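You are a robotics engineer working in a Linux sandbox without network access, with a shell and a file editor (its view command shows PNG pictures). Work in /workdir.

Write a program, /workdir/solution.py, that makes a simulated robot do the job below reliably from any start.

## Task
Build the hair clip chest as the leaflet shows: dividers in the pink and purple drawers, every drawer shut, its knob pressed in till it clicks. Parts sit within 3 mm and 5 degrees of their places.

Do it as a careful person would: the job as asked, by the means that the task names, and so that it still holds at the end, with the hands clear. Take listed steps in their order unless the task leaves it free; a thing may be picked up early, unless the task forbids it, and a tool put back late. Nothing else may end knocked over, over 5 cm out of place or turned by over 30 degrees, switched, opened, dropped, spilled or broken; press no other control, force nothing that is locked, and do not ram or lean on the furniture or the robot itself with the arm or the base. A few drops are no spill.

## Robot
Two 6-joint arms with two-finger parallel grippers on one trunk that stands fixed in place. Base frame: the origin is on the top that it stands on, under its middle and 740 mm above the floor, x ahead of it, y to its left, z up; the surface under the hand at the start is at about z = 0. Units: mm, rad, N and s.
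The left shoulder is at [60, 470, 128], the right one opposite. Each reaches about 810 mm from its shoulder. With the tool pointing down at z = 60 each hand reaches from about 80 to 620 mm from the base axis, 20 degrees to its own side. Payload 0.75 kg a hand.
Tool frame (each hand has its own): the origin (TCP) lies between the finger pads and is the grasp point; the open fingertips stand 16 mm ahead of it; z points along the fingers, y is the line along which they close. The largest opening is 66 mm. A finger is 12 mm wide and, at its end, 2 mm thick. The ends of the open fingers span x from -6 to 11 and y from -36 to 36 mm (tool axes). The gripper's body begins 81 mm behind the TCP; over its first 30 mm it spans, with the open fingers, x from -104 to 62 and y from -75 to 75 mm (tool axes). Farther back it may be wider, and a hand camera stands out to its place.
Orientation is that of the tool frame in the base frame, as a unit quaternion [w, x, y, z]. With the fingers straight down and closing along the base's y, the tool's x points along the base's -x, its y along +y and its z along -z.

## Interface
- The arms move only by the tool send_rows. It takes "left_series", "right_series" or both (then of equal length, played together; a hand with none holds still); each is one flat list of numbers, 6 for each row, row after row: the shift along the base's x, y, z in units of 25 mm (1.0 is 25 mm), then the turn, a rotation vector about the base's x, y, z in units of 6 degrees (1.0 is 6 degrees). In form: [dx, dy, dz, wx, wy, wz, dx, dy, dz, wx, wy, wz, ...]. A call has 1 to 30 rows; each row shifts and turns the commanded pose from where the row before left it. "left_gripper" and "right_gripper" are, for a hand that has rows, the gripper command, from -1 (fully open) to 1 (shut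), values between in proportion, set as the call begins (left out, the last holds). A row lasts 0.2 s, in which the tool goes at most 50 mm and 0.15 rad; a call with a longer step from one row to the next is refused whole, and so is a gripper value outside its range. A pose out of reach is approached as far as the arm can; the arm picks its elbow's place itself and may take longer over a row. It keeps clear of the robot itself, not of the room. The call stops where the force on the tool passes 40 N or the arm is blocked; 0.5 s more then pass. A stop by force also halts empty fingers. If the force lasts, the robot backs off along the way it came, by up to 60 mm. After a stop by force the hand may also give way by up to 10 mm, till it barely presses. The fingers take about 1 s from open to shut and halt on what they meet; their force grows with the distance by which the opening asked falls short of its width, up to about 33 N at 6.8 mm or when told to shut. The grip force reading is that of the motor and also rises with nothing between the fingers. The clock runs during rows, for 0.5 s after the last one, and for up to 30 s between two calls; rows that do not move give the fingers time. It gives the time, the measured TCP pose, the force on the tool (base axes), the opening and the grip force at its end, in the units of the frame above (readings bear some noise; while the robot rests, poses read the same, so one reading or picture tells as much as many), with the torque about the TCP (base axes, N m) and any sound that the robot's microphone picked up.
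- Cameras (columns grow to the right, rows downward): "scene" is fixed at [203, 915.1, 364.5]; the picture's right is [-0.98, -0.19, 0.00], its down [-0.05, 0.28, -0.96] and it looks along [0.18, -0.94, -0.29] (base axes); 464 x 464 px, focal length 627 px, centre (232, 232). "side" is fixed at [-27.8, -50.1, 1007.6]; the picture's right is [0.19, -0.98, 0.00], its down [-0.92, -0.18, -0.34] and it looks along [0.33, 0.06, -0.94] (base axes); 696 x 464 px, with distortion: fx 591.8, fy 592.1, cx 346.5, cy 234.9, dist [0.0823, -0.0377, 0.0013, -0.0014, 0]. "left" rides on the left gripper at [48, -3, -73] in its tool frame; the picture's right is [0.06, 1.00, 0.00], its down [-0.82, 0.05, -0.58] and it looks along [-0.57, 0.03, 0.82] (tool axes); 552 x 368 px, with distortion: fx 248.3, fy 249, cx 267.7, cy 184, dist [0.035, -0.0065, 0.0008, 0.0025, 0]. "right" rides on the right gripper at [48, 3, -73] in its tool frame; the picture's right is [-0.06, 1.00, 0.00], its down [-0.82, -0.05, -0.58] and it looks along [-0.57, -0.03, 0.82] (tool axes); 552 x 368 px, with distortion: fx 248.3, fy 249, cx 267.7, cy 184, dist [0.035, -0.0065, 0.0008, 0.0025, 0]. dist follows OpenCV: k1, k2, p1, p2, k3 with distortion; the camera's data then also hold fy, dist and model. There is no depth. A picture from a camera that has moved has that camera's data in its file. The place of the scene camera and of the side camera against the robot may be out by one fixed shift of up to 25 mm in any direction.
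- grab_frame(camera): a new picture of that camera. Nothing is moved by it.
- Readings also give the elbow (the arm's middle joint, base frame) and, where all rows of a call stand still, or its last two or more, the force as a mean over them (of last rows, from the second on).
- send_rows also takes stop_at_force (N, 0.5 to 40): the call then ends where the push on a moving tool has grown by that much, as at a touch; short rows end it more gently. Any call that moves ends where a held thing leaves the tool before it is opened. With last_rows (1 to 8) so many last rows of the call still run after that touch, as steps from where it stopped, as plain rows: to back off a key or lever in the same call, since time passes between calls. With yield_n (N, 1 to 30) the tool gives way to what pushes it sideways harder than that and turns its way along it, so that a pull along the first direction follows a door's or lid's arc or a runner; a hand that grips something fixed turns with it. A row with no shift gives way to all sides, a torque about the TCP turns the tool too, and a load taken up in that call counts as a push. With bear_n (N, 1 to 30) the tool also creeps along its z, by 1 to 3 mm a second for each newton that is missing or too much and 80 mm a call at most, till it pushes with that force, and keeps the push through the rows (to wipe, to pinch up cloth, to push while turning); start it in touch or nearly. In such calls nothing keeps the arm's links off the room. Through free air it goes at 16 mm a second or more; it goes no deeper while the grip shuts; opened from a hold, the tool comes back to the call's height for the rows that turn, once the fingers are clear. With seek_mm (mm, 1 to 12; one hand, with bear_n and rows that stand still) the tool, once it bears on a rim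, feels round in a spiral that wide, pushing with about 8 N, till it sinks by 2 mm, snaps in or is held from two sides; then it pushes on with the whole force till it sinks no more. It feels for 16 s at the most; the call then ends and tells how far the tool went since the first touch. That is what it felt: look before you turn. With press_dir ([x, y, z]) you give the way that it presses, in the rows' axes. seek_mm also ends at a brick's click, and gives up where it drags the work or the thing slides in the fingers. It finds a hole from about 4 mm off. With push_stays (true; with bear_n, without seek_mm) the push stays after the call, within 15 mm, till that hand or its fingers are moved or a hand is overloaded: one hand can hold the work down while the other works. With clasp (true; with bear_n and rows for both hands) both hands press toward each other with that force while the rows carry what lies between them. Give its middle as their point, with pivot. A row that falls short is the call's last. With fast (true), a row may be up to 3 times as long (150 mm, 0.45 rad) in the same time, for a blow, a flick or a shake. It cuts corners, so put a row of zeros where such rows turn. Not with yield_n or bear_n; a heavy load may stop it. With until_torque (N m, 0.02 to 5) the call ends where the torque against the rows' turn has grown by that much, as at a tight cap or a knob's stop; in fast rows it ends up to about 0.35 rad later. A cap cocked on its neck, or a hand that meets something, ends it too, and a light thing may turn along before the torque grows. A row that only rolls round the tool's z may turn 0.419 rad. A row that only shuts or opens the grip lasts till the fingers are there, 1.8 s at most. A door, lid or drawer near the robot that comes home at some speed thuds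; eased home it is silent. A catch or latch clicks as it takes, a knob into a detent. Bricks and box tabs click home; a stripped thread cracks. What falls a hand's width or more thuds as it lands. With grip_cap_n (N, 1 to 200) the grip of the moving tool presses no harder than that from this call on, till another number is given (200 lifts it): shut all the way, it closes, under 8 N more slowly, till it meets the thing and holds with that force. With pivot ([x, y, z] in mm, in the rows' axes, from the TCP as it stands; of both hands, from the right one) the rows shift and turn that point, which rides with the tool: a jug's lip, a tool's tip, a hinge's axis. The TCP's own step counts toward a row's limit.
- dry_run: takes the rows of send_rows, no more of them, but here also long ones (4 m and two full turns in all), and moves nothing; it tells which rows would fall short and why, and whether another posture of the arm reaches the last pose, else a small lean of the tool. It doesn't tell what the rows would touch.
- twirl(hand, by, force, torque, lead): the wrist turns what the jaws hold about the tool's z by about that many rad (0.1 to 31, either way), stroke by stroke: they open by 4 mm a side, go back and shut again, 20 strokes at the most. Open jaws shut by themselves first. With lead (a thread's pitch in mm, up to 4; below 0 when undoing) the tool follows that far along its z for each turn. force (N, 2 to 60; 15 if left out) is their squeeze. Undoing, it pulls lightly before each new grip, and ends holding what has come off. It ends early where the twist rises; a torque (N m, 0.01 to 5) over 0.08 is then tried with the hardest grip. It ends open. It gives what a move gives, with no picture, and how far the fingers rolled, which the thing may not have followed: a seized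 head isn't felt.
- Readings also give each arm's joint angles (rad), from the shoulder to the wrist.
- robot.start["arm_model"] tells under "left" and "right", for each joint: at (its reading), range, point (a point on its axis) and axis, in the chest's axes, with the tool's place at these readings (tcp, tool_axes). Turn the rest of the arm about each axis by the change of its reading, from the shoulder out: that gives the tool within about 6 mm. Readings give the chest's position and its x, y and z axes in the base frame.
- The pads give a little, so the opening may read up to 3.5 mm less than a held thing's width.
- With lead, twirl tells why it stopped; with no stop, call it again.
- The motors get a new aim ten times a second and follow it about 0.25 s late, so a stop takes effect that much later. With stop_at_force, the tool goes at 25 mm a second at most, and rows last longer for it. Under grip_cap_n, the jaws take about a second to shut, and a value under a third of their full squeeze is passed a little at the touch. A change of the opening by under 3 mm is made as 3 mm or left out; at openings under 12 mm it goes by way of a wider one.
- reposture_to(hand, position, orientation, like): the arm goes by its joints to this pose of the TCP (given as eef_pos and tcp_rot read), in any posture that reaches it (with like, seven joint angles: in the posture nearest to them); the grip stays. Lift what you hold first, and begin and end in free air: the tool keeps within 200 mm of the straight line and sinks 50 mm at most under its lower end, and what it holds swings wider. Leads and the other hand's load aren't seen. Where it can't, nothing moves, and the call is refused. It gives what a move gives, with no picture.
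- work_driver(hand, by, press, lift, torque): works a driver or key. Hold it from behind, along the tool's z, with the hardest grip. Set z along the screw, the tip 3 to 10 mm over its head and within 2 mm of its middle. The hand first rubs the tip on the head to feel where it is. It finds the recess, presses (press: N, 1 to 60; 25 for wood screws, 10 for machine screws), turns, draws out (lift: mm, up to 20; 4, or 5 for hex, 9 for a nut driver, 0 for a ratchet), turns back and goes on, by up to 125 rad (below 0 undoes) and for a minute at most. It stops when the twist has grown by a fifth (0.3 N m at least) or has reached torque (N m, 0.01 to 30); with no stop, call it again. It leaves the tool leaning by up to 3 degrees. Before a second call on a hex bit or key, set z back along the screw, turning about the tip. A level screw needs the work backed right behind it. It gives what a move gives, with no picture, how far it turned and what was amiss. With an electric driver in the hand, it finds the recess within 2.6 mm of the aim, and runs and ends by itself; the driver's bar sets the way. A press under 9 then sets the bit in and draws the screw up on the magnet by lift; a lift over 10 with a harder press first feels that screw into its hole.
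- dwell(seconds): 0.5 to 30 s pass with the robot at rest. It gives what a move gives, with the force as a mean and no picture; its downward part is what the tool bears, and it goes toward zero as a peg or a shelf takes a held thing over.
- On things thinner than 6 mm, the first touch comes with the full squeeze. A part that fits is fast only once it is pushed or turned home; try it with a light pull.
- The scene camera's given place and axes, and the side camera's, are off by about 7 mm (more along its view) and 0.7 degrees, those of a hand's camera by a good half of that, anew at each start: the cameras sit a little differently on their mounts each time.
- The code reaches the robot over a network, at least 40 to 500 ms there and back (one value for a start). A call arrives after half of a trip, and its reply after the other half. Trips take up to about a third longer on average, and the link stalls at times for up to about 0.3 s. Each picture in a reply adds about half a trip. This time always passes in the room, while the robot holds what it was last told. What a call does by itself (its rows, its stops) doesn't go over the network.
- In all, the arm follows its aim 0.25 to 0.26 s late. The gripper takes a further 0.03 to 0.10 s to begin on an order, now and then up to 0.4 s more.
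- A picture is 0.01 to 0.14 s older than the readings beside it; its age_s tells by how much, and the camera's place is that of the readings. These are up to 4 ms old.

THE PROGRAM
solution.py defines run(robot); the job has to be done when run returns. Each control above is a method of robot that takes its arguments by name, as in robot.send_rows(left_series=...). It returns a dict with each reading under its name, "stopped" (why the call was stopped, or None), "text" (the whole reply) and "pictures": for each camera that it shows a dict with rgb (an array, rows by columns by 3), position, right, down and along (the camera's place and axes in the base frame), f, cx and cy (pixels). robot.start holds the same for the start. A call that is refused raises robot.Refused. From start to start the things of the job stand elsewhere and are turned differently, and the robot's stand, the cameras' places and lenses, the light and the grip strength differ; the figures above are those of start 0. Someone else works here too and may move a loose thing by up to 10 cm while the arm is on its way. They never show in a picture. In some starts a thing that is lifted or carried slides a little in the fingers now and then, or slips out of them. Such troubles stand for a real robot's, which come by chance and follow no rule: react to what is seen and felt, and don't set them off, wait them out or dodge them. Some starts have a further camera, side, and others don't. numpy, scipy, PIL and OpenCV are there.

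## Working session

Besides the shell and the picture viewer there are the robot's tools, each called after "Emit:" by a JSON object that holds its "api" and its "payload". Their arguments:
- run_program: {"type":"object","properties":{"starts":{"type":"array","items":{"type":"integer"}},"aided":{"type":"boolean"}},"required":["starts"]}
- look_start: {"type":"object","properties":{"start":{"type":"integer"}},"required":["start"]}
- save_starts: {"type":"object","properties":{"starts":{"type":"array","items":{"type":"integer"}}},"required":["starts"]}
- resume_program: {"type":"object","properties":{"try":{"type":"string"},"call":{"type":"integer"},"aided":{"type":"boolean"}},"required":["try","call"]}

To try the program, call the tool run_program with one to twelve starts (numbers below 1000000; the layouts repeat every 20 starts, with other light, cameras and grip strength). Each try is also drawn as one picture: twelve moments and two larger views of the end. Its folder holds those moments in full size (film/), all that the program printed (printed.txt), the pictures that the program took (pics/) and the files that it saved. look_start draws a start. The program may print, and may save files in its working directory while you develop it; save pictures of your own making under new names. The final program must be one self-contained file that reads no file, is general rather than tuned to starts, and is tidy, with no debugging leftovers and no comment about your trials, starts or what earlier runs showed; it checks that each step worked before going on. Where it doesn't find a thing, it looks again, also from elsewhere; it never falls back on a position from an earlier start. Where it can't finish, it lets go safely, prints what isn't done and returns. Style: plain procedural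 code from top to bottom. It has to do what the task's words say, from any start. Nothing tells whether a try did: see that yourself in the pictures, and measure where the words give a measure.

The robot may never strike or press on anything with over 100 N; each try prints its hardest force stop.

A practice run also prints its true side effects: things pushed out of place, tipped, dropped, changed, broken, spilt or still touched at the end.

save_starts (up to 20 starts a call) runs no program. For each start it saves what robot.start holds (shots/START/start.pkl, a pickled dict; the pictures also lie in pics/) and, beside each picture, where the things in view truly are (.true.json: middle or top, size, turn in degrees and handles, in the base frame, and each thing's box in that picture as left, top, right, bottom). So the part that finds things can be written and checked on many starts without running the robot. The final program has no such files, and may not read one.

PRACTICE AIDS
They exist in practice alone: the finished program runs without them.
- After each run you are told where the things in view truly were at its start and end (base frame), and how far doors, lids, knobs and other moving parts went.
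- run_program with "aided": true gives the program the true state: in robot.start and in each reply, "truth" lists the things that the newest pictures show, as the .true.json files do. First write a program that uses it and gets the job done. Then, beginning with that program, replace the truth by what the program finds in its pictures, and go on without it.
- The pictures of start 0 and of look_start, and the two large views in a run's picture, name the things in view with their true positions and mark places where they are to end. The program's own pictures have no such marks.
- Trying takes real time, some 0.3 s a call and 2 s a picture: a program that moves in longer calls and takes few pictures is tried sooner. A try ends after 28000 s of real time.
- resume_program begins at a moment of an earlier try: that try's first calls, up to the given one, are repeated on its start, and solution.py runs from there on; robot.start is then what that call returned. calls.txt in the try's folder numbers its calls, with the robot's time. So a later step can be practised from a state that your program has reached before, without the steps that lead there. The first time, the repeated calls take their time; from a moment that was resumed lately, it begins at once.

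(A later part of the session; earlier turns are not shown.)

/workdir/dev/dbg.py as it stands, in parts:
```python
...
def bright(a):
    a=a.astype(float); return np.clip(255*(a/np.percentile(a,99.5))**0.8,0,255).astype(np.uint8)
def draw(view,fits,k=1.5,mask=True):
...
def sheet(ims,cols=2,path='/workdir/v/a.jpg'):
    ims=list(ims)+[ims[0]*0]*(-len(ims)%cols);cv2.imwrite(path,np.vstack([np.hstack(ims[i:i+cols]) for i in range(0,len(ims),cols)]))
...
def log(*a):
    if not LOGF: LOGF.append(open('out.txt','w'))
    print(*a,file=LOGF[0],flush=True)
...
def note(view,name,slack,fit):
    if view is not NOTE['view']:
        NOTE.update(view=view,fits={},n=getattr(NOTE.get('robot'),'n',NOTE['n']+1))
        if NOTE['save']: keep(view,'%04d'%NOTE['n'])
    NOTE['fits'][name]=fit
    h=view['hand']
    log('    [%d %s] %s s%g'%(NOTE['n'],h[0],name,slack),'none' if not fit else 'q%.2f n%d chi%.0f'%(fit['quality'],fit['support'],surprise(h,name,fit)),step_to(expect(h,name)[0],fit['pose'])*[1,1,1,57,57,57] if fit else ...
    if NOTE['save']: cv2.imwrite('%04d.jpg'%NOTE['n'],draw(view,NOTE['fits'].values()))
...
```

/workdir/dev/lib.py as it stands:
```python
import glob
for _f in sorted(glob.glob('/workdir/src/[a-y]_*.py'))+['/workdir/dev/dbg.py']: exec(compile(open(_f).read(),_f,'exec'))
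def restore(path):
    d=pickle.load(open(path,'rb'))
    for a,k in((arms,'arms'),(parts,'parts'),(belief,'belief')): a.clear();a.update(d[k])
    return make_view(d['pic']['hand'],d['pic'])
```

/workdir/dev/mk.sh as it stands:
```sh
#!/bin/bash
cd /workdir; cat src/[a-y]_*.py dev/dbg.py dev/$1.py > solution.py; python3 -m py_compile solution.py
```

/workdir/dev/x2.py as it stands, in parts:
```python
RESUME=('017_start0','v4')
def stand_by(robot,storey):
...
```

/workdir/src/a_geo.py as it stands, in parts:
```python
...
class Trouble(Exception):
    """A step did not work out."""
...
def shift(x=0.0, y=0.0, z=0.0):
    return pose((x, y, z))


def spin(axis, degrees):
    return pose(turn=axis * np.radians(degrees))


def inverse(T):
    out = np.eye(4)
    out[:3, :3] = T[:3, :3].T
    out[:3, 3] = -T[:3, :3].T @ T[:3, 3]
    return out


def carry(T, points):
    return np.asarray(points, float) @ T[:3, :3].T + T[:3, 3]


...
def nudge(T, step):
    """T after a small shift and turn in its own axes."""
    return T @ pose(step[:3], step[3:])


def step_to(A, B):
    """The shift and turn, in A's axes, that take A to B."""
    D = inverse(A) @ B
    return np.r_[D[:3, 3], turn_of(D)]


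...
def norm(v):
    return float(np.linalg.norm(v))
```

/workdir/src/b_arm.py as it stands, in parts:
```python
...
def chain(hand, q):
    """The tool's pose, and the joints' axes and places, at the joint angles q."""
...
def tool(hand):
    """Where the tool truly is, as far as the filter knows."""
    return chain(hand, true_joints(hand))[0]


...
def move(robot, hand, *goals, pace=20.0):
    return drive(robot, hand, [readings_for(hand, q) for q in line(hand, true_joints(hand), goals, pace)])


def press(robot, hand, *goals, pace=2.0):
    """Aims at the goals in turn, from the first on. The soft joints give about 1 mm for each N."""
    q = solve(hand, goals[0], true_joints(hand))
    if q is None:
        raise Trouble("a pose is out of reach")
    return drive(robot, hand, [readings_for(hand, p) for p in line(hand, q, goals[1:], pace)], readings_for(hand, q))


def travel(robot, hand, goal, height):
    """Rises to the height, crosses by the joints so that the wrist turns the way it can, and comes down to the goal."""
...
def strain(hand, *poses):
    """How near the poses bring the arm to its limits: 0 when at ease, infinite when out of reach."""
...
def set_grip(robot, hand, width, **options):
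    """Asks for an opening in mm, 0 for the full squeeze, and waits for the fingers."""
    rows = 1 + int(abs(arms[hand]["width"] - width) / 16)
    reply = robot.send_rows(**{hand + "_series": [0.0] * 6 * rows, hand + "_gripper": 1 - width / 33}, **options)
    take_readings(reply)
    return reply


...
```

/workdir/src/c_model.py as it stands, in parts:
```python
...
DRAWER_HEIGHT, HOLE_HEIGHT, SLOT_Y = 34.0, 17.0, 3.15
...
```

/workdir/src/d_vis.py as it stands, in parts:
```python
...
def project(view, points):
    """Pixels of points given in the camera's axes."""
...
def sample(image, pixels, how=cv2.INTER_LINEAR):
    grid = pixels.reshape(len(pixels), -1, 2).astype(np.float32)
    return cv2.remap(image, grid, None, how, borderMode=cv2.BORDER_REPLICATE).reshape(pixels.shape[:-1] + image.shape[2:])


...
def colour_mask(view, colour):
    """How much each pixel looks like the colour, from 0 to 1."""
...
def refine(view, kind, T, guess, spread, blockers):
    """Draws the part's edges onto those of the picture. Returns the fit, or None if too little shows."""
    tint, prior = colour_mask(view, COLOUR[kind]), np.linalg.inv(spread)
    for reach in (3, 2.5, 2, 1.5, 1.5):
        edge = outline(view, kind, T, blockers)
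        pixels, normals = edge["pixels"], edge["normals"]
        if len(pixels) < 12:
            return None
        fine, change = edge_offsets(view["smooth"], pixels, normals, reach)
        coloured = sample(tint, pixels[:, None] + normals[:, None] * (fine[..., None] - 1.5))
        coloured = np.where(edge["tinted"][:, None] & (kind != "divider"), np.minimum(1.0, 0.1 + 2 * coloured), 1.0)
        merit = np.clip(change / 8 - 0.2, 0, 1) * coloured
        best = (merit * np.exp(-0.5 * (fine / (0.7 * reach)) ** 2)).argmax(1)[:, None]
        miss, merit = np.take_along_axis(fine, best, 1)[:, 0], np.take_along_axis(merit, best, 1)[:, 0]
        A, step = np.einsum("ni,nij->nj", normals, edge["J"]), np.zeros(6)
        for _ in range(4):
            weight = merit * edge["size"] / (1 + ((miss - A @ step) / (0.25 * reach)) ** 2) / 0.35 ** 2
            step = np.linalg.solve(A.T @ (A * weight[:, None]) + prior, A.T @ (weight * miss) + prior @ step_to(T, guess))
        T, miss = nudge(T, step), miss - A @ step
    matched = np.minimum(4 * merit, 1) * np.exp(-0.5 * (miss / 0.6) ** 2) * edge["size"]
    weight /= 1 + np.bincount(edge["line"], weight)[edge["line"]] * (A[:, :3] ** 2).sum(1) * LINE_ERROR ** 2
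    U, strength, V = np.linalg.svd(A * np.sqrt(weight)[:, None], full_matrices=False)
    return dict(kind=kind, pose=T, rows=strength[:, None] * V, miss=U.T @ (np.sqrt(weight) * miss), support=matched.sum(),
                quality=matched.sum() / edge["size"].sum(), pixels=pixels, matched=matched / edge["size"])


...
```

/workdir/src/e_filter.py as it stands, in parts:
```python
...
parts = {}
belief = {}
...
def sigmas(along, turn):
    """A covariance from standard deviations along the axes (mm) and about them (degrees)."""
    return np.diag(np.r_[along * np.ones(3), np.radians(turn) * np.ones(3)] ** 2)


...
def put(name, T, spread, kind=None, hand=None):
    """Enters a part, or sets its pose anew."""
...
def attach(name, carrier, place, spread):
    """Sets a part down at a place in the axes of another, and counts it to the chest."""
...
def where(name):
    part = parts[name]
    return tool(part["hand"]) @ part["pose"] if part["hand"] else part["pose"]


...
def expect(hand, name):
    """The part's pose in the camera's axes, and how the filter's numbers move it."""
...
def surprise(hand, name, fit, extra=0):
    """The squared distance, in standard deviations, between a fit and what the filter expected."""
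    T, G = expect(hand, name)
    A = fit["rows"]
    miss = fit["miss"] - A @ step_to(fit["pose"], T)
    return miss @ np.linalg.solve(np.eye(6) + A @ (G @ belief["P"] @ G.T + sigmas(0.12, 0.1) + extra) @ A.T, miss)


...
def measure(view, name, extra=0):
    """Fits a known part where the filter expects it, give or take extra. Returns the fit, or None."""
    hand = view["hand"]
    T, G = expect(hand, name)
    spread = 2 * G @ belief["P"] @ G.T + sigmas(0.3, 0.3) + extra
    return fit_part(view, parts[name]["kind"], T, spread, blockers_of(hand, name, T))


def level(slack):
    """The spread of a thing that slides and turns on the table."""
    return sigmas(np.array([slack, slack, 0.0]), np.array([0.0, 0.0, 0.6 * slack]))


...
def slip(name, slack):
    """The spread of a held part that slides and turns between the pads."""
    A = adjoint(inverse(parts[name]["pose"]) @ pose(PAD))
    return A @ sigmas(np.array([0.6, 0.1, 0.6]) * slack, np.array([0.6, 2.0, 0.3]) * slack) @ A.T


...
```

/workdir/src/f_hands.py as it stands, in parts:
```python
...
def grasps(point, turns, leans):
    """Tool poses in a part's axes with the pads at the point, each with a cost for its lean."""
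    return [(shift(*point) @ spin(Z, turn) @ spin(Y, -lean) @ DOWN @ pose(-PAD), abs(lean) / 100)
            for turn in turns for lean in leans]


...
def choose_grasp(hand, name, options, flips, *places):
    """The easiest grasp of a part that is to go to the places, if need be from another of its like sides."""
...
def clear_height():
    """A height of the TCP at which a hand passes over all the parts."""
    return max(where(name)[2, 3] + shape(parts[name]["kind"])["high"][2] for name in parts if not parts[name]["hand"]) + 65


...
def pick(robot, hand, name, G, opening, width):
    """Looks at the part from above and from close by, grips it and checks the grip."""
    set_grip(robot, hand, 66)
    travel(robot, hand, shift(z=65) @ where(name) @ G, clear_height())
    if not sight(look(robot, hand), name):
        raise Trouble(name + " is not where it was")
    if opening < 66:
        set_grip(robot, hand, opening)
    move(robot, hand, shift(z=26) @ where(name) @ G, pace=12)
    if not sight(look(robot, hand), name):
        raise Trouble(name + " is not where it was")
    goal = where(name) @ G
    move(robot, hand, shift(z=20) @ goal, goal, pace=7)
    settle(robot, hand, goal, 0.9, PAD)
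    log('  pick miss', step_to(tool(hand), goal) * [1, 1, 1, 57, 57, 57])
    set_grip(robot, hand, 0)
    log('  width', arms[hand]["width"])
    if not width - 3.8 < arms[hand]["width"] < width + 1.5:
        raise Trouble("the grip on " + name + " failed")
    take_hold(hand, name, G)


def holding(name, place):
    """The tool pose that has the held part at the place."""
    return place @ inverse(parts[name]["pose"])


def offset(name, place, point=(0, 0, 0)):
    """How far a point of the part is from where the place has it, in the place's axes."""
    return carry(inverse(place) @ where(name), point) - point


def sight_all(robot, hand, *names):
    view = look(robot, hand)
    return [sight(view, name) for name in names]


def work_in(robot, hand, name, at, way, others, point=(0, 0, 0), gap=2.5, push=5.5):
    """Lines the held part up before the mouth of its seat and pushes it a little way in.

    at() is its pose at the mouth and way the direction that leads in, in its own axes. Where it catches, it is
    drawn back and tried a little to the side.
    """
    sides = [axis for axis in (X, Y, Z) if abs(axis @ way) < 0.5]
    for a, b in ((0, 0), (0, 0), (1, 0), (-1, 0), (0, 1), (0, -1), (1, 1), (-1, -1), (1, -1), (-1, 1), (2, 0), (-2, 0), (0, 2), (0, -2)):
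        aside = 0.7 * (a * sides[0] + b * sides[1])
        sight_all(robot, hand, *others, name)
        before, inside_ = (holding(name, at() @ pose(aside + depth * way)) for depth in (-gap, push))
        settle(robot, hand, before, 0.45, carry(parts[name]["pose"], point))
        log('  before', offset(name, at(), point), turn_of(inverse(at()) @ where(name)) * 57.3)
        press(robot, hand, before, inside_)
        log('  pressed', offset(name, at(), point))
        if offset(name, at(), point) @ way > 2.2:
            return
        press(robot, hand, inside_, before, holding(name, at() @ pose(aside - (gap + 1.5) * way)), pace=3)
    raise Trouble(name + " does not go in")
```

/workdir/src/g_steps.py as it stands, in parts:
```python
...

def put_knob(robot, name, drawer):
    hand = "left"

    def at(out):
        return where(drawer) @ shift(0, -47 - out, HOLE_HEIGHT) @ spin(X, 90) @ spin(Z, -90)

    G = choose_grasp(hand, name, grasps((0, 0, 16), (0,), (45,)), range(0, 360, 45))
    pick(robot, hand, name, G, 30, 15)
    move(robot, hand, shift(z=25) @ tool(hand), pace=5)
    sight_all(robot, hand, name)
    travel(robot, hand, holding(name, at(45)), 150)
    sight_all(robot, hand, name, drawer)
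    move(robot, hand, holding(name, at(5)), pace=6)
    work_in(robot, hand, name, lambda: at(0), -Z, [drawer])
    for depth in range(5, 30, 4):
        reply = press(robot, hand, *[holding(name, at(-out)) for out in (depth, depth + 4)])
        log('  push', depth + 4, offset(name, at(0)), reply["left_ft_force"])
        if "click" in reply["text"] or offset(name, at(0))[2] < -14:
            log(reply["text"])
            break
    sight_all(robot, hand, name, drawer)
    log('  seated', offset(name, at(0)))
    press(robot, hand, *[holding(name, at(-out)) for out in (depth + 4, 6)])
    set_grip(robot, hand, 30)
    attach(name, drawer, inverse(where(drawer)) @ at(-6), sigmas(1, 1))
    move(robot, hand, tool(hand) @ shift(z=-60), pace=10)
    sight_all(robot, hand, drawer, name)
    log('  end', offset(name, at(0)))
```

```bash
cd /workdir && python3 - <<'EOF'
exec(open('/workdir/dev/lib.py').read())
v=restore('/workdir/runs/018_start0/0421.pkl')
out=pickle.load(open('runs/019_start0/probe.pk','rb'))
import collections,re
print(collections.Counter(re.sub(r'[\d.]+','#',t)[:130] for T,q,t in out).most_common(8))
def segd(a,b):
    a,b=a[:2],b[:2];d=b-a;f=np.clip(-a@d/(d@d+1e-9),0,1);return norm(a+f*d)
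R=[]
for T,q,t in out:
    p=chain('left',q)[2]
    w=carry(T,(0,0,-200))
    bad='body' in t; other=('short' in t and not bad)
    if other: continue
    R.append((min(segd(p[3],p[4]),segd(p[4],p[5])),segd(p[3],p[4]),segd(p[4],p[5]),p[4][2],bad,re.findall(r'short by ([\d.]+)',t)[-1:] ))
R.sort()
for r in R[::2]: print(np.round(r[:4]),r[4],r[5])
EOF
```

```text
[('every row is in reach', 135), ('left hand would fall short: row #, # (row #: joint # at its end (# is at the shoulder); short by # mm and # rad; another posture o', 62), ("left hand would fall short: row # (row #: the arm would meet the robot's body; short by # mm and # rad; no clear posture reaches t", 6), ('left hand would fall short: row #, # (row #: joint # at its end (# is at the shoulder); short by # mm and # rad; no clear posture ', 6), ('left hand would fall short: row # (row #: joint # at its end (# is at the shoulder); short by # mm and # rad; another posture of t', 4), ("left hand would fall short: row # (row #: the arm would meet the robot's body; short by # mm and # rad; another posture of the arm", 3), ("left hand would fall short: row #, # (row #: the arm would meet the robot's body; short by # mm and # rad; another posture of the ", 2), ("left hand would fall short: row #, # (row #: the arm can't take that pose from this posture; short by # mm and # rad; no clear pos", 1)]
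[ 35.  35. 126. 165.] True ['13.0']
[ 44.  44.  63. 172.] False []
[ 45.  45.  57. 179.] True ['103.0']
[ 46.  46.  77. 204.] False []
[ 48.  48.  52. 216.] True ['98.0']
[ 49.  49.  61. 226.] True ['57.0']
[ 50.  50. 134. 187.] False []
[ 53.  53.  56. 235.] False []
[ 56.  56. 100. 262.] False []
[ 60.  60. 112. 209.] True ['25.0']
[ 62.  62.  85. 205.] False []
[ 63.  63.  63. 193.] False []
[ 65.  65.  92. 255.] False []
[ 67.  67.  67. 223.] False []
[ 69.  69.  78. 172.] False []
[ 70.  70.  81. 229.] False []
[ 72.  72.  72. 204.] True ['4.0']
[ 73.  73.  73. 184.] True ['66.0']
[ 75.  75.  76. 248.] False []
[ 77.  77.  77. 161.] False []
[ 78.  78.  98. 294.] False []
[ 79.  79.  79. 252.] False []
[ 79.  79.  79. 212.] False []
[ 81.  81.  81. 238.] False []
[ 82.  82.  82. 164.] True ['45.0']
[ 83.  83.  83. 215.] False []
[ 83.  83.  83. 208.] False []
[ 84.  84.  84. 187.] False []
[ 86.  86.  94. 184.] False []
[ 87.  87. 103. 223.] False []
[ 88.  88.  88. 250.] False []
[ 91.  91.  91. 231.] False []
[ 92.  92.  94. 174.] False []
[ 92.  92. 148. 181.] False []
[ 95.  95.  95. 225.] False []
[ 95.  95. 104. 168.] False []
[ 95.  95. 107. 290.] False []
[ 96.  96. 100. 185.] False []
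[ 96.  96. 155. 176.] False []
[ 97.  97.  97. 260.] False []
[ 97.  97.  99. 303.] False []
[ 98.  98. 110. 201.] False []
[ 98.  98.  98. 211.] False []
[100. 100. 103. 198.] False []
[100. 100. 100. 244.] False []
[100. 100. 100. 209.] False []
[104. 104. 104. 238.] False []
[105. 105. 105. 163.] False []
[106. 106. 123. 253.] False []
[107. 107. 107. 258.] False []
[107. 107. 107. 293.] False []
[108. 108. 118. 222.] False []
[108. 108. 108. 172.] False []
[110. 110. 110. 213.] False []
[111. 111. 123. 193.] False []
[113. 113. 113. 220.] False []
[115. 115. 115. 233.] False []
[116. 116. 116. 267.] False []
[116. 116. 131. 228.] False []
[119. 119. 157. 239.] False []
[120. 120. 120. 218.] False []
[121. 122. 121. 223.] False []
[121. 121. 121. 291.] False []
[123. 123. 125. 230.] False []
[124. 124. 124. 221.] False []
[124. 124. 124. 250.] False []
[124. 124. 124. 229.] False []
[125. 125. 125. 258.] False []
[126. 126. 126. 213.] False []
[129. 129. 129. 234.] False []
[131. 131. 139. 292.] False []
[138. 138. 143. 217.] False []
[145. 145. 152. 217.] False []
[152. 152. 156. 307.] False []
```

```bash
cd /workdir && python3 - <<'EOF'
exec(open('/workdir/dev/lib.py').read())
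v=restore('/workdir/runs/018_start0/0421.pkl')
out=pickle.load(open('runs/019_start0/probe.pk','rb'))
import re
for T,q,t in out:
    p=chain('left',q)[2]
    if 'body' in t: print(T[:3,3],T[:3,0],p[3],p[4],q,re.findall(r'short: (.*?) \(',t),re.findall(r'short by ([\d.]+)',t))
print()
for T,q,t in out:
    p=chain('left',q)[2]
    if 'every' in t and norm(p[4][:2])<75: print(T[:3,3],T[:3,0],p[3],p[4],q)
EOF
```

```text
[192.43 -32.37  45.  ] [ 0.67 -0.02  0.74] [ 47.02  52.51 225.02] [ 44.25 -36.07 178.85] [ 1.6   0.71  1.34 -0.88  1.3  -1.21] ['row 2'] ['103.0']
[191.38 -64.69  85.  ] [0.69 0.27 0.67] [ 49.53  69.32 257.97] [ 47.14 -21.42 216.2 ] [ 1.6   0.6   1.4  -0.96  1.1  -0.91] ['row 2'] ['98.0']
[185.49  36.15  45.  ] [0.63 0.31 0.71] [ 35.66 147.19 234.27] [ 30.3   76.18 164.17] [ 1.65  0.44  1.91 -1.18  1.03 -0.49] ['row 2'] ['45.0']
[186.86 -42.05  85.  ] [0.81 0.34 0.48] [ 70.73 164.5  248.39] [ 73.27  92.77 178.87] [ 1.54  0.36  1.98 -1.83  0.6   0.09] ['row 2'] ['26.0']
[173.12 -88.62  45.  ] [0.72 0.21 0.67] [ 45.16  95.4  214.67] [ 42.1   17.97 151.6 ] [ 1.61  0.61  1.65 -1.43  0.75 -0.48] ['row 1, 2'] ['12.0']
[171.67  41.87  85.  ] [0.61 0.04 0.8 ] [ 22.83 149.32 264.57] [ 13.69  70.55 203.78] [ 1.69  0.37  1.85 -1.07  1.16 -0.9 ] ['row 2'] ['4.0']
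[188.92 -32.78  45.  ] [0.77 0.41 0.49] [ 62.47 116.49 243.85] [ 63.02  36.83 183.54] [ 1.56  0.49  1.73 -1.07  0.8  -0.52] ['row 2'] ['66.0']
[194.12 -54.71  45.  ] [0.74 0.32 0.59] [ 61.24  74.81 238.1 ] [ 61.49 -11.63 187.98] [ 1.57  0.62  1.48 -0.92  0.99 -0.82] ['row 2'] ['69.0']
[ 173.37 -101.61   45.  ] [-0.6   0.31 -0.74] [ 22.79 -25.98 175.05] [  15.33 -125.1   164.84] [ 1.65  1.15  0.52 -0.9   1.69  1.38] ['row 1, 2'] ['13.0']
[172.   -74.29  45.  ] [ 0.83 -0.02  0.56] [ 60.23   3.74 229.87] [ 60.25 -94.05 209.34] [ 1.57  0.89  0.89 -0.6   1.5  -1.48] ['row 1, 2'] ['25.0']
[182.67   7.87  85.  ] [ 0.73 -0.06  0.68] [ 50.74  56.28 261.76] [ 48.62 -37.03 226.08] [ 1.59  0.64  1.3  -0.73  1.54 -1.37] ['row 2'] ['57.0']
[189.3    1.41  45.  ] [0.54 0.52 0.66] [ 29.22 117.91 214.89] [ 22.89  45.58 146.23] [ 1.66  0.55  1.78 -1.27  1.1  -0.24] ['row 2'] ['92.0']

[183.62 -11.8   85.  ] [-0.74 -0.17 -0.65] [ 53.91  72.27 272.97] [ 52.47 -20.31 235.39] [ 1.59  0.57  1.38 -0.74  1.33  2.01]
[182.63 -65.81 125.  ] [-0.7   0.01 -0.71] [ 46.81  69.01 292.14] [ 43.64 -26.5  262.93] [ 1.6   0.56  1.31 -0.86  1.19  1.81]
[195.61   0.98  45.  ] [0.74 0.02 0.67] [ 61.69  95.86 246.91] [ 62.04  11.67 193.1 ] [ 1.57  0.54  1.6  -0.84  1.11 -1.14]
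[204.9  -14.32  85.  ] [-0.65 -0.03 -0.76] [ 57.2  114.52 264.36] [ 56.52  29.94 211.16] [ 1.58  0.46  1.67 -1.06  1.03  2.1 ]
[195.49   8.15  85.  ] [-0.73 -0.05 -0.69] [ 58.73  99.01 275.39] [ 58.4    9.87 230.23] [ 1.57  0.48  1.55 -0.82  1.23  1.96]
[180.54 -50.52  45.  ] [-0.81 -0.06 -0.58] [ 62.75  57.79 247.07] [ 63.33 -33.21 205.78] [ 1.56  0.66  1.34 -0.7   1.14  1.9 ]
[188.24 -78.07 125.  ] [-0.66 -0.15 -0.74] [ 49.76 104.64 276.83] [ 47.28  16.07 230.63] [ 1.6   0.47  1.58 -1.22  0.87  2.27]
[195.07  24.48  85.  ] [-0.75  0.25 -0.61] [ 65.44  94.59 279.18] [ 66.72   4.17 236.67] [ 1.56  0.49  1.52 -0.72  1.33  1.59]
[171.58 -67.01 125.  ] [-0.75 -0.34 -0.57] [ 46.68 134.67 276.9 ] [ 43.34  50.49 223.18] [ 1.61  0.38  1.76 -1.4   0.74  2.73]
[197.01 -39.99  85.  ] [-0.51  0.32 -0.8 ] [ 41.11  78.26 248.24] [ 36.87  -9.34 200.35] [ 1.62  0.59  1.48 -1.06  1.18  1.7 ]
[187.92 -35.12  85.  ] [-0.82 -0.02 -0.58] [ 70.62  85.29 283.93] [ 73.14  -7.14 246.04] [ 1.54  0.52  1.44 -0.69  1.1   1.82]
[179.41 -72.11  45.  ] [-0.7   0.03 -0.71] [ 49.81  81.61 231.97] [ 47.6   -2.36 177.85] [ 1.6   0.61  1.53 -1.05  0.88  2.08]
[194.8  -21.96  45.  ] [-0.64  0.27 -0.72] [ 45.35  42.58 216.34] [ 42.27 -46.68 171.54] [ 1.61  0.75  1.28 -0.87  1.42  1.67]
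[180.57 -61.19  85.  ] [-0.78 -0.46 -0.43] [ 56.1  119.96 261.17] [ 55.17  36.97 205.53] [ 1.58  0.45  1.71 -1.22  0.74  2.77]
```

```bash
cd /workdir && python3 - <<'EOF'
exec(open('/workdir/dev/lib.py').read())
ims=[]
for n in (412,418,421,423):
    v=restore('/workdir/runs/018_start0/%04d.pkl'%n)
    T=expect('left','knob1')[0]
    c=project(v,carry(T,(0,0,11)))
    x0,y0=(c-45).astype(int);y0=max(y0,0)
    im=cv2.resize(bright(v['rgb'][y0:y0+90,x0:x0+90,::-1]),None,fx=6,fy=6,interpolation=cv2.INTER_CUBIC)
    ims.append(im);print(n,c,T)
sheet(ims)
EOF
```

```text
412 [274.61  72.8 ] [[ -0.04   1.    -0.03   3.16]
 [  0.18   0.04   0.98 -53.14]
 [  0.98   0.04  -0.18  97.76]
 [  0.     0.     0.     1.  ]]
418 [266.75 143.07] [[ -0.05   1.    -0.04   0.23]
 [  0.17   0.05   0.98 -25.95]
 [  0.98   0.04  -0.18  95.18]
 [  0.     0.     0.     1.  ]]
421 [267.42 143.14] [[ -0.05   1.    -0.02   0.26]
 [  0.28   0.03   0.96 -25.52]
 [  0.96   0.05  -0.28  95.44]
 [  0.     0.     0.     1.  ]]
423 [266.99 139.17] [[ -0.06   1.     0.01  -0.19]
 [  0.77   0.04   0.64 -26.19]
 [  0.63   0.05  -0.77 116.4 ]
 [  0.     0.     0.     1.  ]]
```

View /workdir/v/a.jpg

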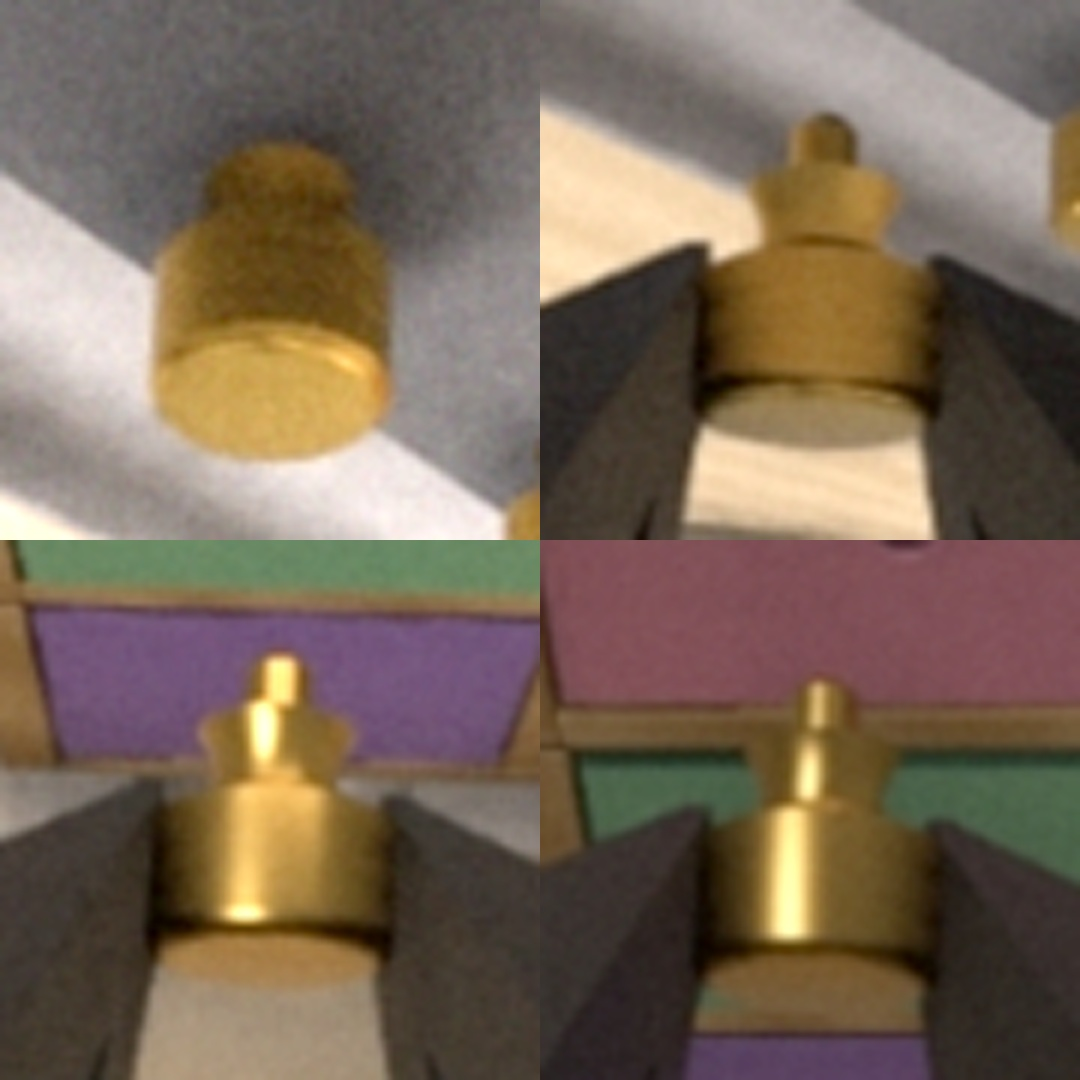

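```bash
cd /workdir && cat > dev/k2.py <<'EOF'
exec(open('/workdir/dev/lib.py').read())
from scipy.optimize import minimize
data=[]
for n in (412,418,421):
    v=restore('/workdir/runs/018_start0/%04d.pkl'%n)
    T=expect('left','knob1')[0]
    if n==421: T=data[-1][1].copy()
    data.append([v,T])
def prof(p):
    rp,rf,rn,z1,z2,rh,z3,ch=p
    return [(0,0),(0,rp-.7),(.7,rp),(6,rp),(6,rf),(6.5,rf),(z1,rn),(z2,rn),(z2,rh-ch),(z2+ch,rh),(z3-ch,rh),(z3,rh-ch),(z3,0)]
def sil(v,T,P,x0,y0,k=6):
    m=np.zeros((90*k,90*k),np.uint8);a=np.arange(48)*np.pi/24
    for (z0,r0),(z1,r1) in zip(P[:-1],P[1:]):
        pts=np.r_[np.c_[r0*np.cos(a),r0*np.sin(a),0*a+z0],np.c_[r1*np.cos(a),r1*np.sin(a),0*a+z1]]
        u=(project(v,carry(T,pts))-(x0,y0)+.5)*k-.5
        cv2.fillConvexPoly(m,cv2.convexHull((u*16).round().astype(np.int32)),255,cv2.LINE_8,4)
    return m
p=[2.05,4.7,3.4,10.5,11.3,7.5,20,.8]
if len(sys.argv)>1: p=eval(sys.argv[1])
D=eval(sys.argv[2]) if len(sys.argv)>2 else [[0]*6]*3
ims=[]
for (v,T),d in zip(data,D):
    c=project(v,carry(T,(0,0,11)));x0,y0=(c-45).astype(int)
    T=nudge(T,np.array(d)/[1,1,1,57,57,57])
    im=cv2.resize(bright(v['rgb'][y0:y0+90,x0:x0+90,::-1]),None,fx=6,fy=6,interpolation=cv2.INTER_CUBIC)
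    P=prof(p)
    for cn in cv2.findContours(sil(v,T,P,x0,y0),cv2.RETR_LIST,cv2.CHAIN_APPROX_NONE)[0]: cv2.polylines(im,[cn],True,(255,0,0))
    a=np.arange(60)*np.pi/30
    for z,r in (P[4],P[9],P[11]):
        for u in (project(v,carry(T,np.c_[r*np.cos(a),r*np.sin(a),0*a+z]))-(x0,y0)+.5)*6-.5: cv2.circle(im,tuple(u.round().astype(int)),1,(0,0,255),-1)
    ims.append(im)
    if len(ims)==3: ims.append(cv2.cvtColor(cv2.resize((255*colour_mask(v,'brass')[y0:y0+90,x0:x0+90]).astype(np.uint8),None,fx=6,fy=6,interpolation=cv2.INTER_CUBIC),cv2.COLOR_GRAY2BGR))
sheet(ims)
EOF
python3 dev/k2.py
```

```text
(no output)
```

View /workdir/v/a.jpg

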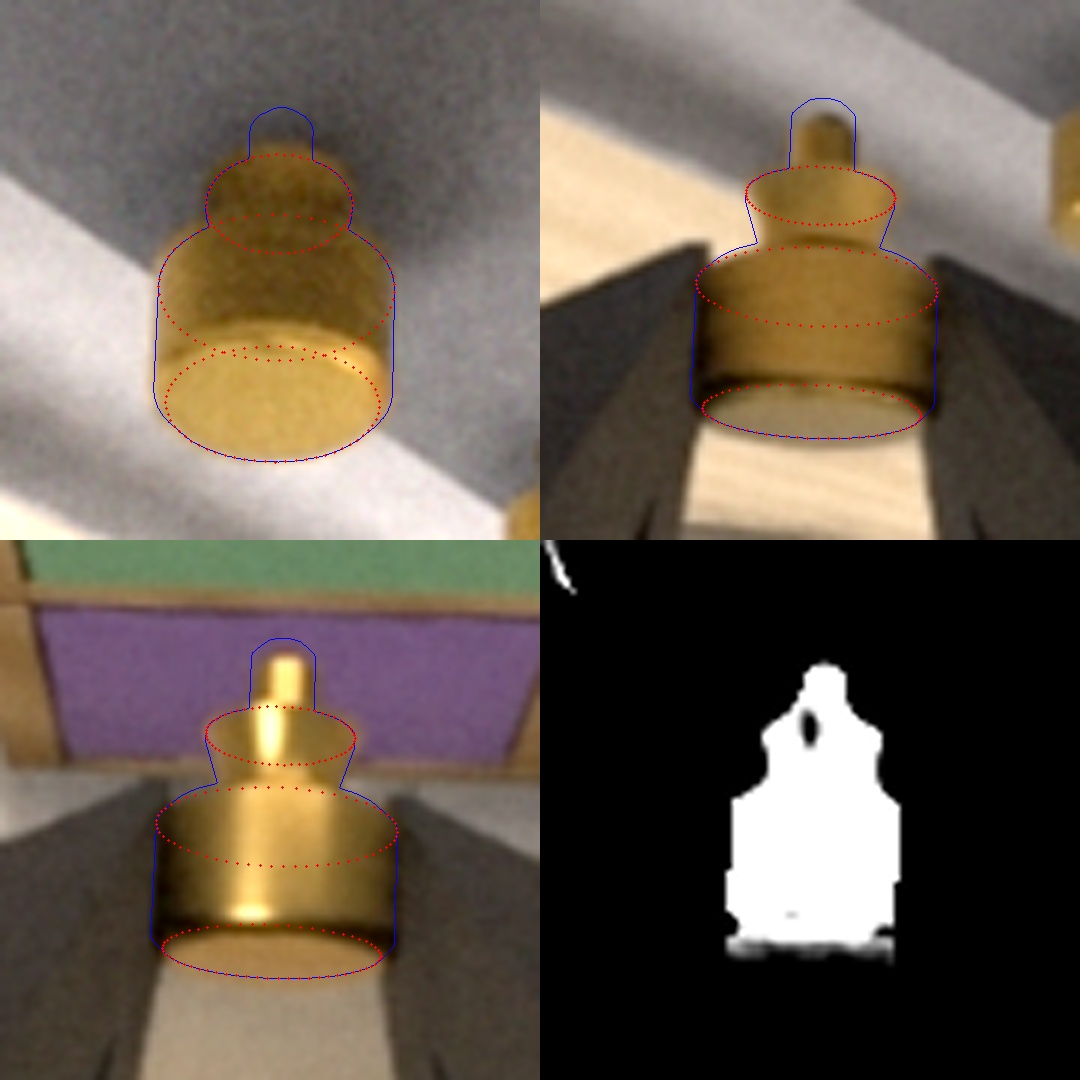

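```bash
cd /workdir && python3 - <<'EOF'
import re
p='src/c_model.py';s=open(p).read()
s=re.sub(r'KNOB_PROFILE = .*\n','KNOB_PROFILE = [(0.7, 0), (0.7, 1.3), (1.4, 2.05), (5.6, 2.05), (5.6, 4.8), (6.3, 4.8), (10.5, 3.3), (11.2, 3.3), (11.2, 6.7),\n                (12, 7.5), (19.2, 7.5), (20.2, 6.7), (20.2, 0)]\n',s)
open(p,'w').write(s)
p='src/d_vis.py';s=open(p).read()
s=s.replace('''        merit = np.clip(change / 8 - 0.2, 0, 1) * coloured
''','''        if kind == "knob":
            coloured *= 1 - sample(tint, pixels[:, None] + normals[:, None] * (fine[..., None] + 2.5))
        merit = np.clip(change / 8 - 0.2, 0, 1) * coloured
''')
open(p,'w').write(s)
EOF
cat > dev/k3.py <<'EOF'
exec(open('/workdir/dev/lib.py').read())
ims=[];T0=None
for n in (409,412,418,421,423,431):
    v=restore('/workdir/runs/018_start0/%04d.pkl'%n)
    if n==418: T0=parts['knob1']['pose'];k=parts['knob1']['slot'];S0=belief['P'][k:k+6,k:k+6].copy()
    if n>418: put('knob1',T0,S0,hand='left')
    T=expect('left','knob1')[0]
    for sl in (9,3,0):
        f=measure(v,'knob1',slip('knob1',sl) if n>412 else level(sl))
        print(n,sl,'q%.2f n%d chi%.0f'%(f['quality'],f['support'],surprise('left','knob1',f)),step_to(T,f['pose'])*[1,1,1,57,57,57])
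    c=project(v,carry(T,(0,0,11)));x0,y0=np.maximum((c-45).astype(int),0)
    ims.append(draw(v,[f],5)[y0*5:y0*5+450,x0*5:x0*5+450])
sheet(ims,3)
EOF
python3 dev/k3.py
```

```text
409 9 q0.89 n10 chi2 [ 4.85 -1.64 -0.36 -0.02 -0.   -1.09]
409 3 q0.90 n10 chi1 [ 4.68 -1.61 -0.19 -0.01 -0.02 -0.46]
409 0 q0.91 n10 chi1 [ 4.68 -1.61 -0.19 -0.01 -0.02 -0.33]
412 9 q0.68 n15 chi1 [-0.44 -0.21  0.04 -0.02 -0.08  1.56]
412 3 q0.69 n16 chi1 [-0.48 -0.21  0.06 -0.03 -0.1   0.32]
412 0 q0.70 n16 chi1 [-0.39 -0.18  0.02  0.02 -0.12  0.23]
418 9 q0.39 n7 chi249 [ 14.45   0.32  -2.52  -0.71 -34.5   -0.05]
418 3 q0.44 n9 chi3 [ 0.85  0.13 -0.1  -0.59  0.33  0.  ]
418 0 q0.46 n10 chi3 [ 0.17  0.1   0.26 -0.55 -0.16 -0.  ]
421 9 q0.49 n10 chi10 [ 2.88  0.67 -1.84 -0.12  6.47 -0.33]
421 3 q0.35 n7 chi3 [ 1.11  0.73  0.13  1.85 -2.1   0.72]
421 0 q0.33 n7 chi1 [ 0.5   0.18  0.32 -0.3  -0.59 -0.06]
423 9 q0.30 n5 chi415 [ 19.5   -2.55  -2.77  -0.87 -42.98   0.26]
423 3 q0.31 n6 chi3 [ 2.    0.29 -0.28  0.23 -1.51  0.27]
423 0 q0.28 n6 chi3 [ 1.38  0.3   0.02  0.37 -1.73  0.22]
431 9 q0.32 n6 chi295 [ 11.44  -3.83   0.47  -4.11 -42.61  -2.19]
431 3 q0.24 n5 chi3 [ 1.03 -0.33  0.34 -1.09 -3.06 -0.28]
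431 0 q0.23 n5 chi2 [ 0.76  0.77  0.27  1.43 -1.85  0.42]
```

View /workdir/v/a.jpg

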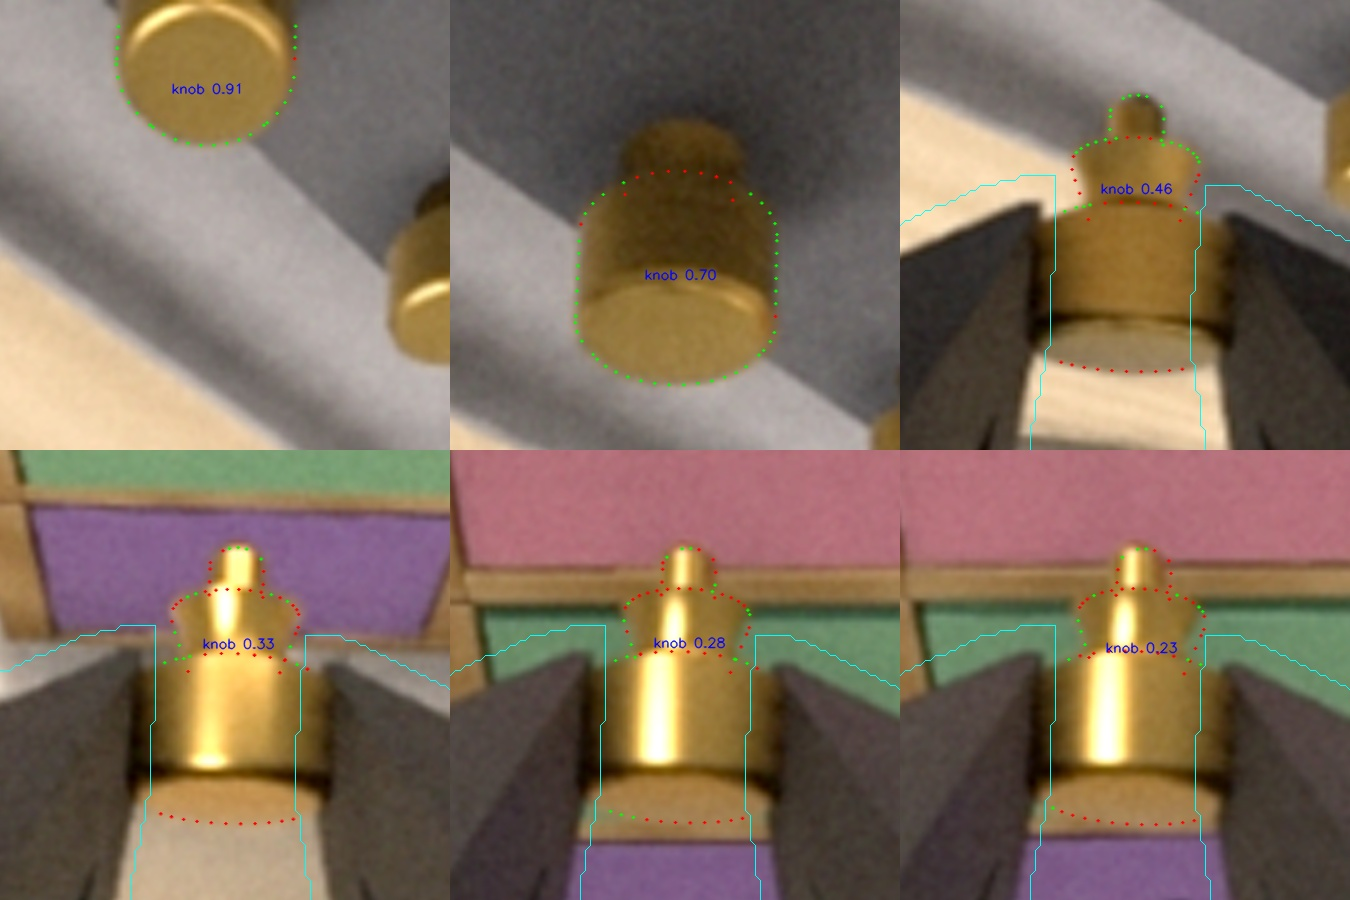

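```bash
cd /workdir && python3 - <<'EOF'
p='src/f_hands.py';s=open(p).read()
s=s.replace('travel(robot, hand, shift(z=65) @ where(name) @ G, clear_height())','travel(robot, hand, where(name) @ G @ shift(z=-65), clear_height())')
s=s.replace('move(robot, hand, shift(z=26) @ where(name) @ G, pace=12)','move(robot, hand, where(name) @ G @ shift(z=-26), pace=12)')
s=s.replace('move(robot, hand, shift(z=20) @ goal, goal, pace=7)','move(robot, hand, goal @ shift(z=-20), goal, pace=7)')
s=s.replace('''        sight_all(robot, hand, *others, name)
        before''','''        sight_all(robot, hand, *others, *[name] * (parts[name]["kind"] != "knob"))
        before''')
s=s.replace('''        press(robot, hand, before, inside_)
''','''        if norm(offset(name, at(), point) - aside + gap * way) > 4:
            raise Trouble(name + " can't be lined up")
        press(robot, hand, before, inside_)
''')
open(p,'w').write(s)
p='src/g_steps.py';s=open(p).read()
s=s[:s.index('def put_knob')]+'''def put_knob(robot, name, drawer):
    hand = "left"

    def at(out):
        return where(drawer) @ shift(0, -47 - out, HOLE_HEIGHT) @ spin(X, 90) @ spin(Z, -90 - 20) @ shift(z=-0.7)

    G = choose_grasp(hand, name, grasps((0, 0, 16), (0,), (45,)), range(0, 360, 45))
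    pick(robot, hand, name, G, 30, 15)
    move(robot, hand, shift(z=25) @ tool(hand), pace=5)
    travel(robot, hand, holding(name, at(25)), 170)
    sight_all(robot, hand, drawer)
    move(robot, hand, holding(name, at(5)), pace=6)
    work_in(robot, hand, name, lambda: at(0), -Z, [drawer])
    for depth in range(5, 30, 3):
        reply = press(robot, hand, *[holding(name, at(-out)) for out in (depth, depth + 3)])
        log('  push', depth + 3, offset(name, at(0)), reply["left_ft_force"])
        sight_all(robot, hand, drawer)
        log('  now', offset(name, at(0)), where(drawer)[:3, 3])
        if "click" in reply["text"] or offset(name, at(0))[2] < -14:
            log(reply["text"])
            break
    press(robot, hand, *[holding(name, at(-out)) for out in (depth + 3, 5)])
    set_grip(robot, hand, 30)
    attach(name, drawer, inverse(where(drawer)) @ at(-5), sigmas(1, 1))
    move(robot, hand, tool(hand) @ shift(z=-30), pace=10)
    sight_all(robot, hand, drawer, name)
    log('  end', offset(name, at(0)))
'''
open(p,'w').write(s)
p='dev/x2.py';s=open(p).read()
s=s.replace("RESUME=('017_start0','v4')","RESUME=('018_start0','top')")
open(p,'w').write(s)
EOF
python3 - <<'EOF'
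exec(open('/workdir/dev/lib.py').read())
v=restore('/workdir/runs/018_start0/0418.pkl')
for r in (-20,0,20):
    T=holding('knob1',where('green1') @ shift(0, -47, 17) @ spin(X, 90) @ spin(Z, -90+r))
    print(r,carry(T,(0,0,-200)),carry(T,(-104,0,-81)),strain('left',T))
EOF
dev/mk.sh x2
```

```text
-20 [ 80.02 -17.52 217.52] [87.7  36.64 69.25] 0.0
0 [ 78.01  32.92 226.38] [87.84 33.18 68.64] 0.0
20 [ 75.89  83.34 217.43] [87.98 29.73 69.25] 0.0
```

```bash
cd /workdir && sed -i 's/spin(Z, -90 - 20)/spin(Z, -70)/; s/holding(name, at(25)), 170/holding(name, at(16)), 170/' src/g_steps.py && dev/mk.sh x2
```

```text
(no output)
```

Emit:
{"api": "resume_program", "payload": {"try": "018_start0", "call": 405}}

```text
start 0: the program ran to its end; ended at 804 s after 39 calls; force stops 0; side effects: none; picture: runs/020_start0/film.png
truly, at the start (base frame, mm): clip chest base middle [416.0, 26.0, 32.0], turned 11.0 degrees; chest tier middle [307.0, 385.0, 27.0], turned -90.0 degrees; chest tier middle [439.0, 385.0, 27.0], turned -90.0 degrees; chest top middle [454.0, 228.0, 22.0], turned -90.0 degrees; purple chest drawer middle [428.0, -230.0, 21.0], turned -90.0 degrees; white drawer divider middle [366.0, 283.0, 19.0], turned 0.0 degrees; purple chest drawer middle [308.0, -144.0, 21.0], turned -90.0 degrees; white drawer divider middle [366.0, 248.0, 19.0], turned 0.0 degrees; green chest drawer middle [308.0, -316.0, 21.0], turned -90.0 degrees; green chest drawer middle [428.0, -144.0, 21.0], turned -90.0 degrees; pink chest drawer middle [308.0, -230.0, 21.0], turned -90.0 degrees; white drawer divider middle [366.0, 213.0, 19.0], turned 0.0 degrees; pink chest drawer middle [428.0, -316.0, 21.0], turned -90.0 degrees; white drawer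 divider middle [366.0, 178.0, 19.0], turned 0.0 degrees; drawer knob middle [275.0, 270.0, 16.0], turned 90.0 degrees; drawer knob middle [275.0, 230.0, 16.0], turned 90.0 degrees
truly, at the end (base frame, mm): clip chest base middle [306.0, 7.0, 32.0], turned -89.0 degrees; chest tier middle [307.0, 7.0, 80.0], turned -89.0 degrees; chest tier middle [306.0, 7.0, 119.0], turned -89.0 degrees; chest top middle [306.0, 8.0, 153.0], turned -89.0 degrees; purple chest drawer middle [304.0, -24.0, 39.0], turned -89.0 degrees; purple chest drawer middle [303.0, 38.0, 39.0], turned -89.0 degrees; green chest drawer middle [293.0, 39.0, 78.0], turned -88.0 degrees; green chest drawer middle [304.0, -24.0, 78.0], turned -89.0 degrees; pink chest drawer middle [302.0, 39.0, 117.0], turned -89.0 degrees; pink chest drawer middle [304.0, -24.0, 117.0], turned -89.0 degrees; drawer knob middle [275.0, 270.0, 16.0], turned 90.0 degrees; drawer knob middle [241.0, 37.0, 78.0], turned 92.0 degrees; drawer knob middle [275.0, 190.0, 16.0], turned 90.0 degrees; drawer knob middle [313.0, 270.0, 16.0], turned 90.0 degrees; drawer knob middle [313.0, 230.0, 16.0], turned 90.0 degrees; drawer knob middle [313.0, 190.0, 16.0], turned 90.0 degrees
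```

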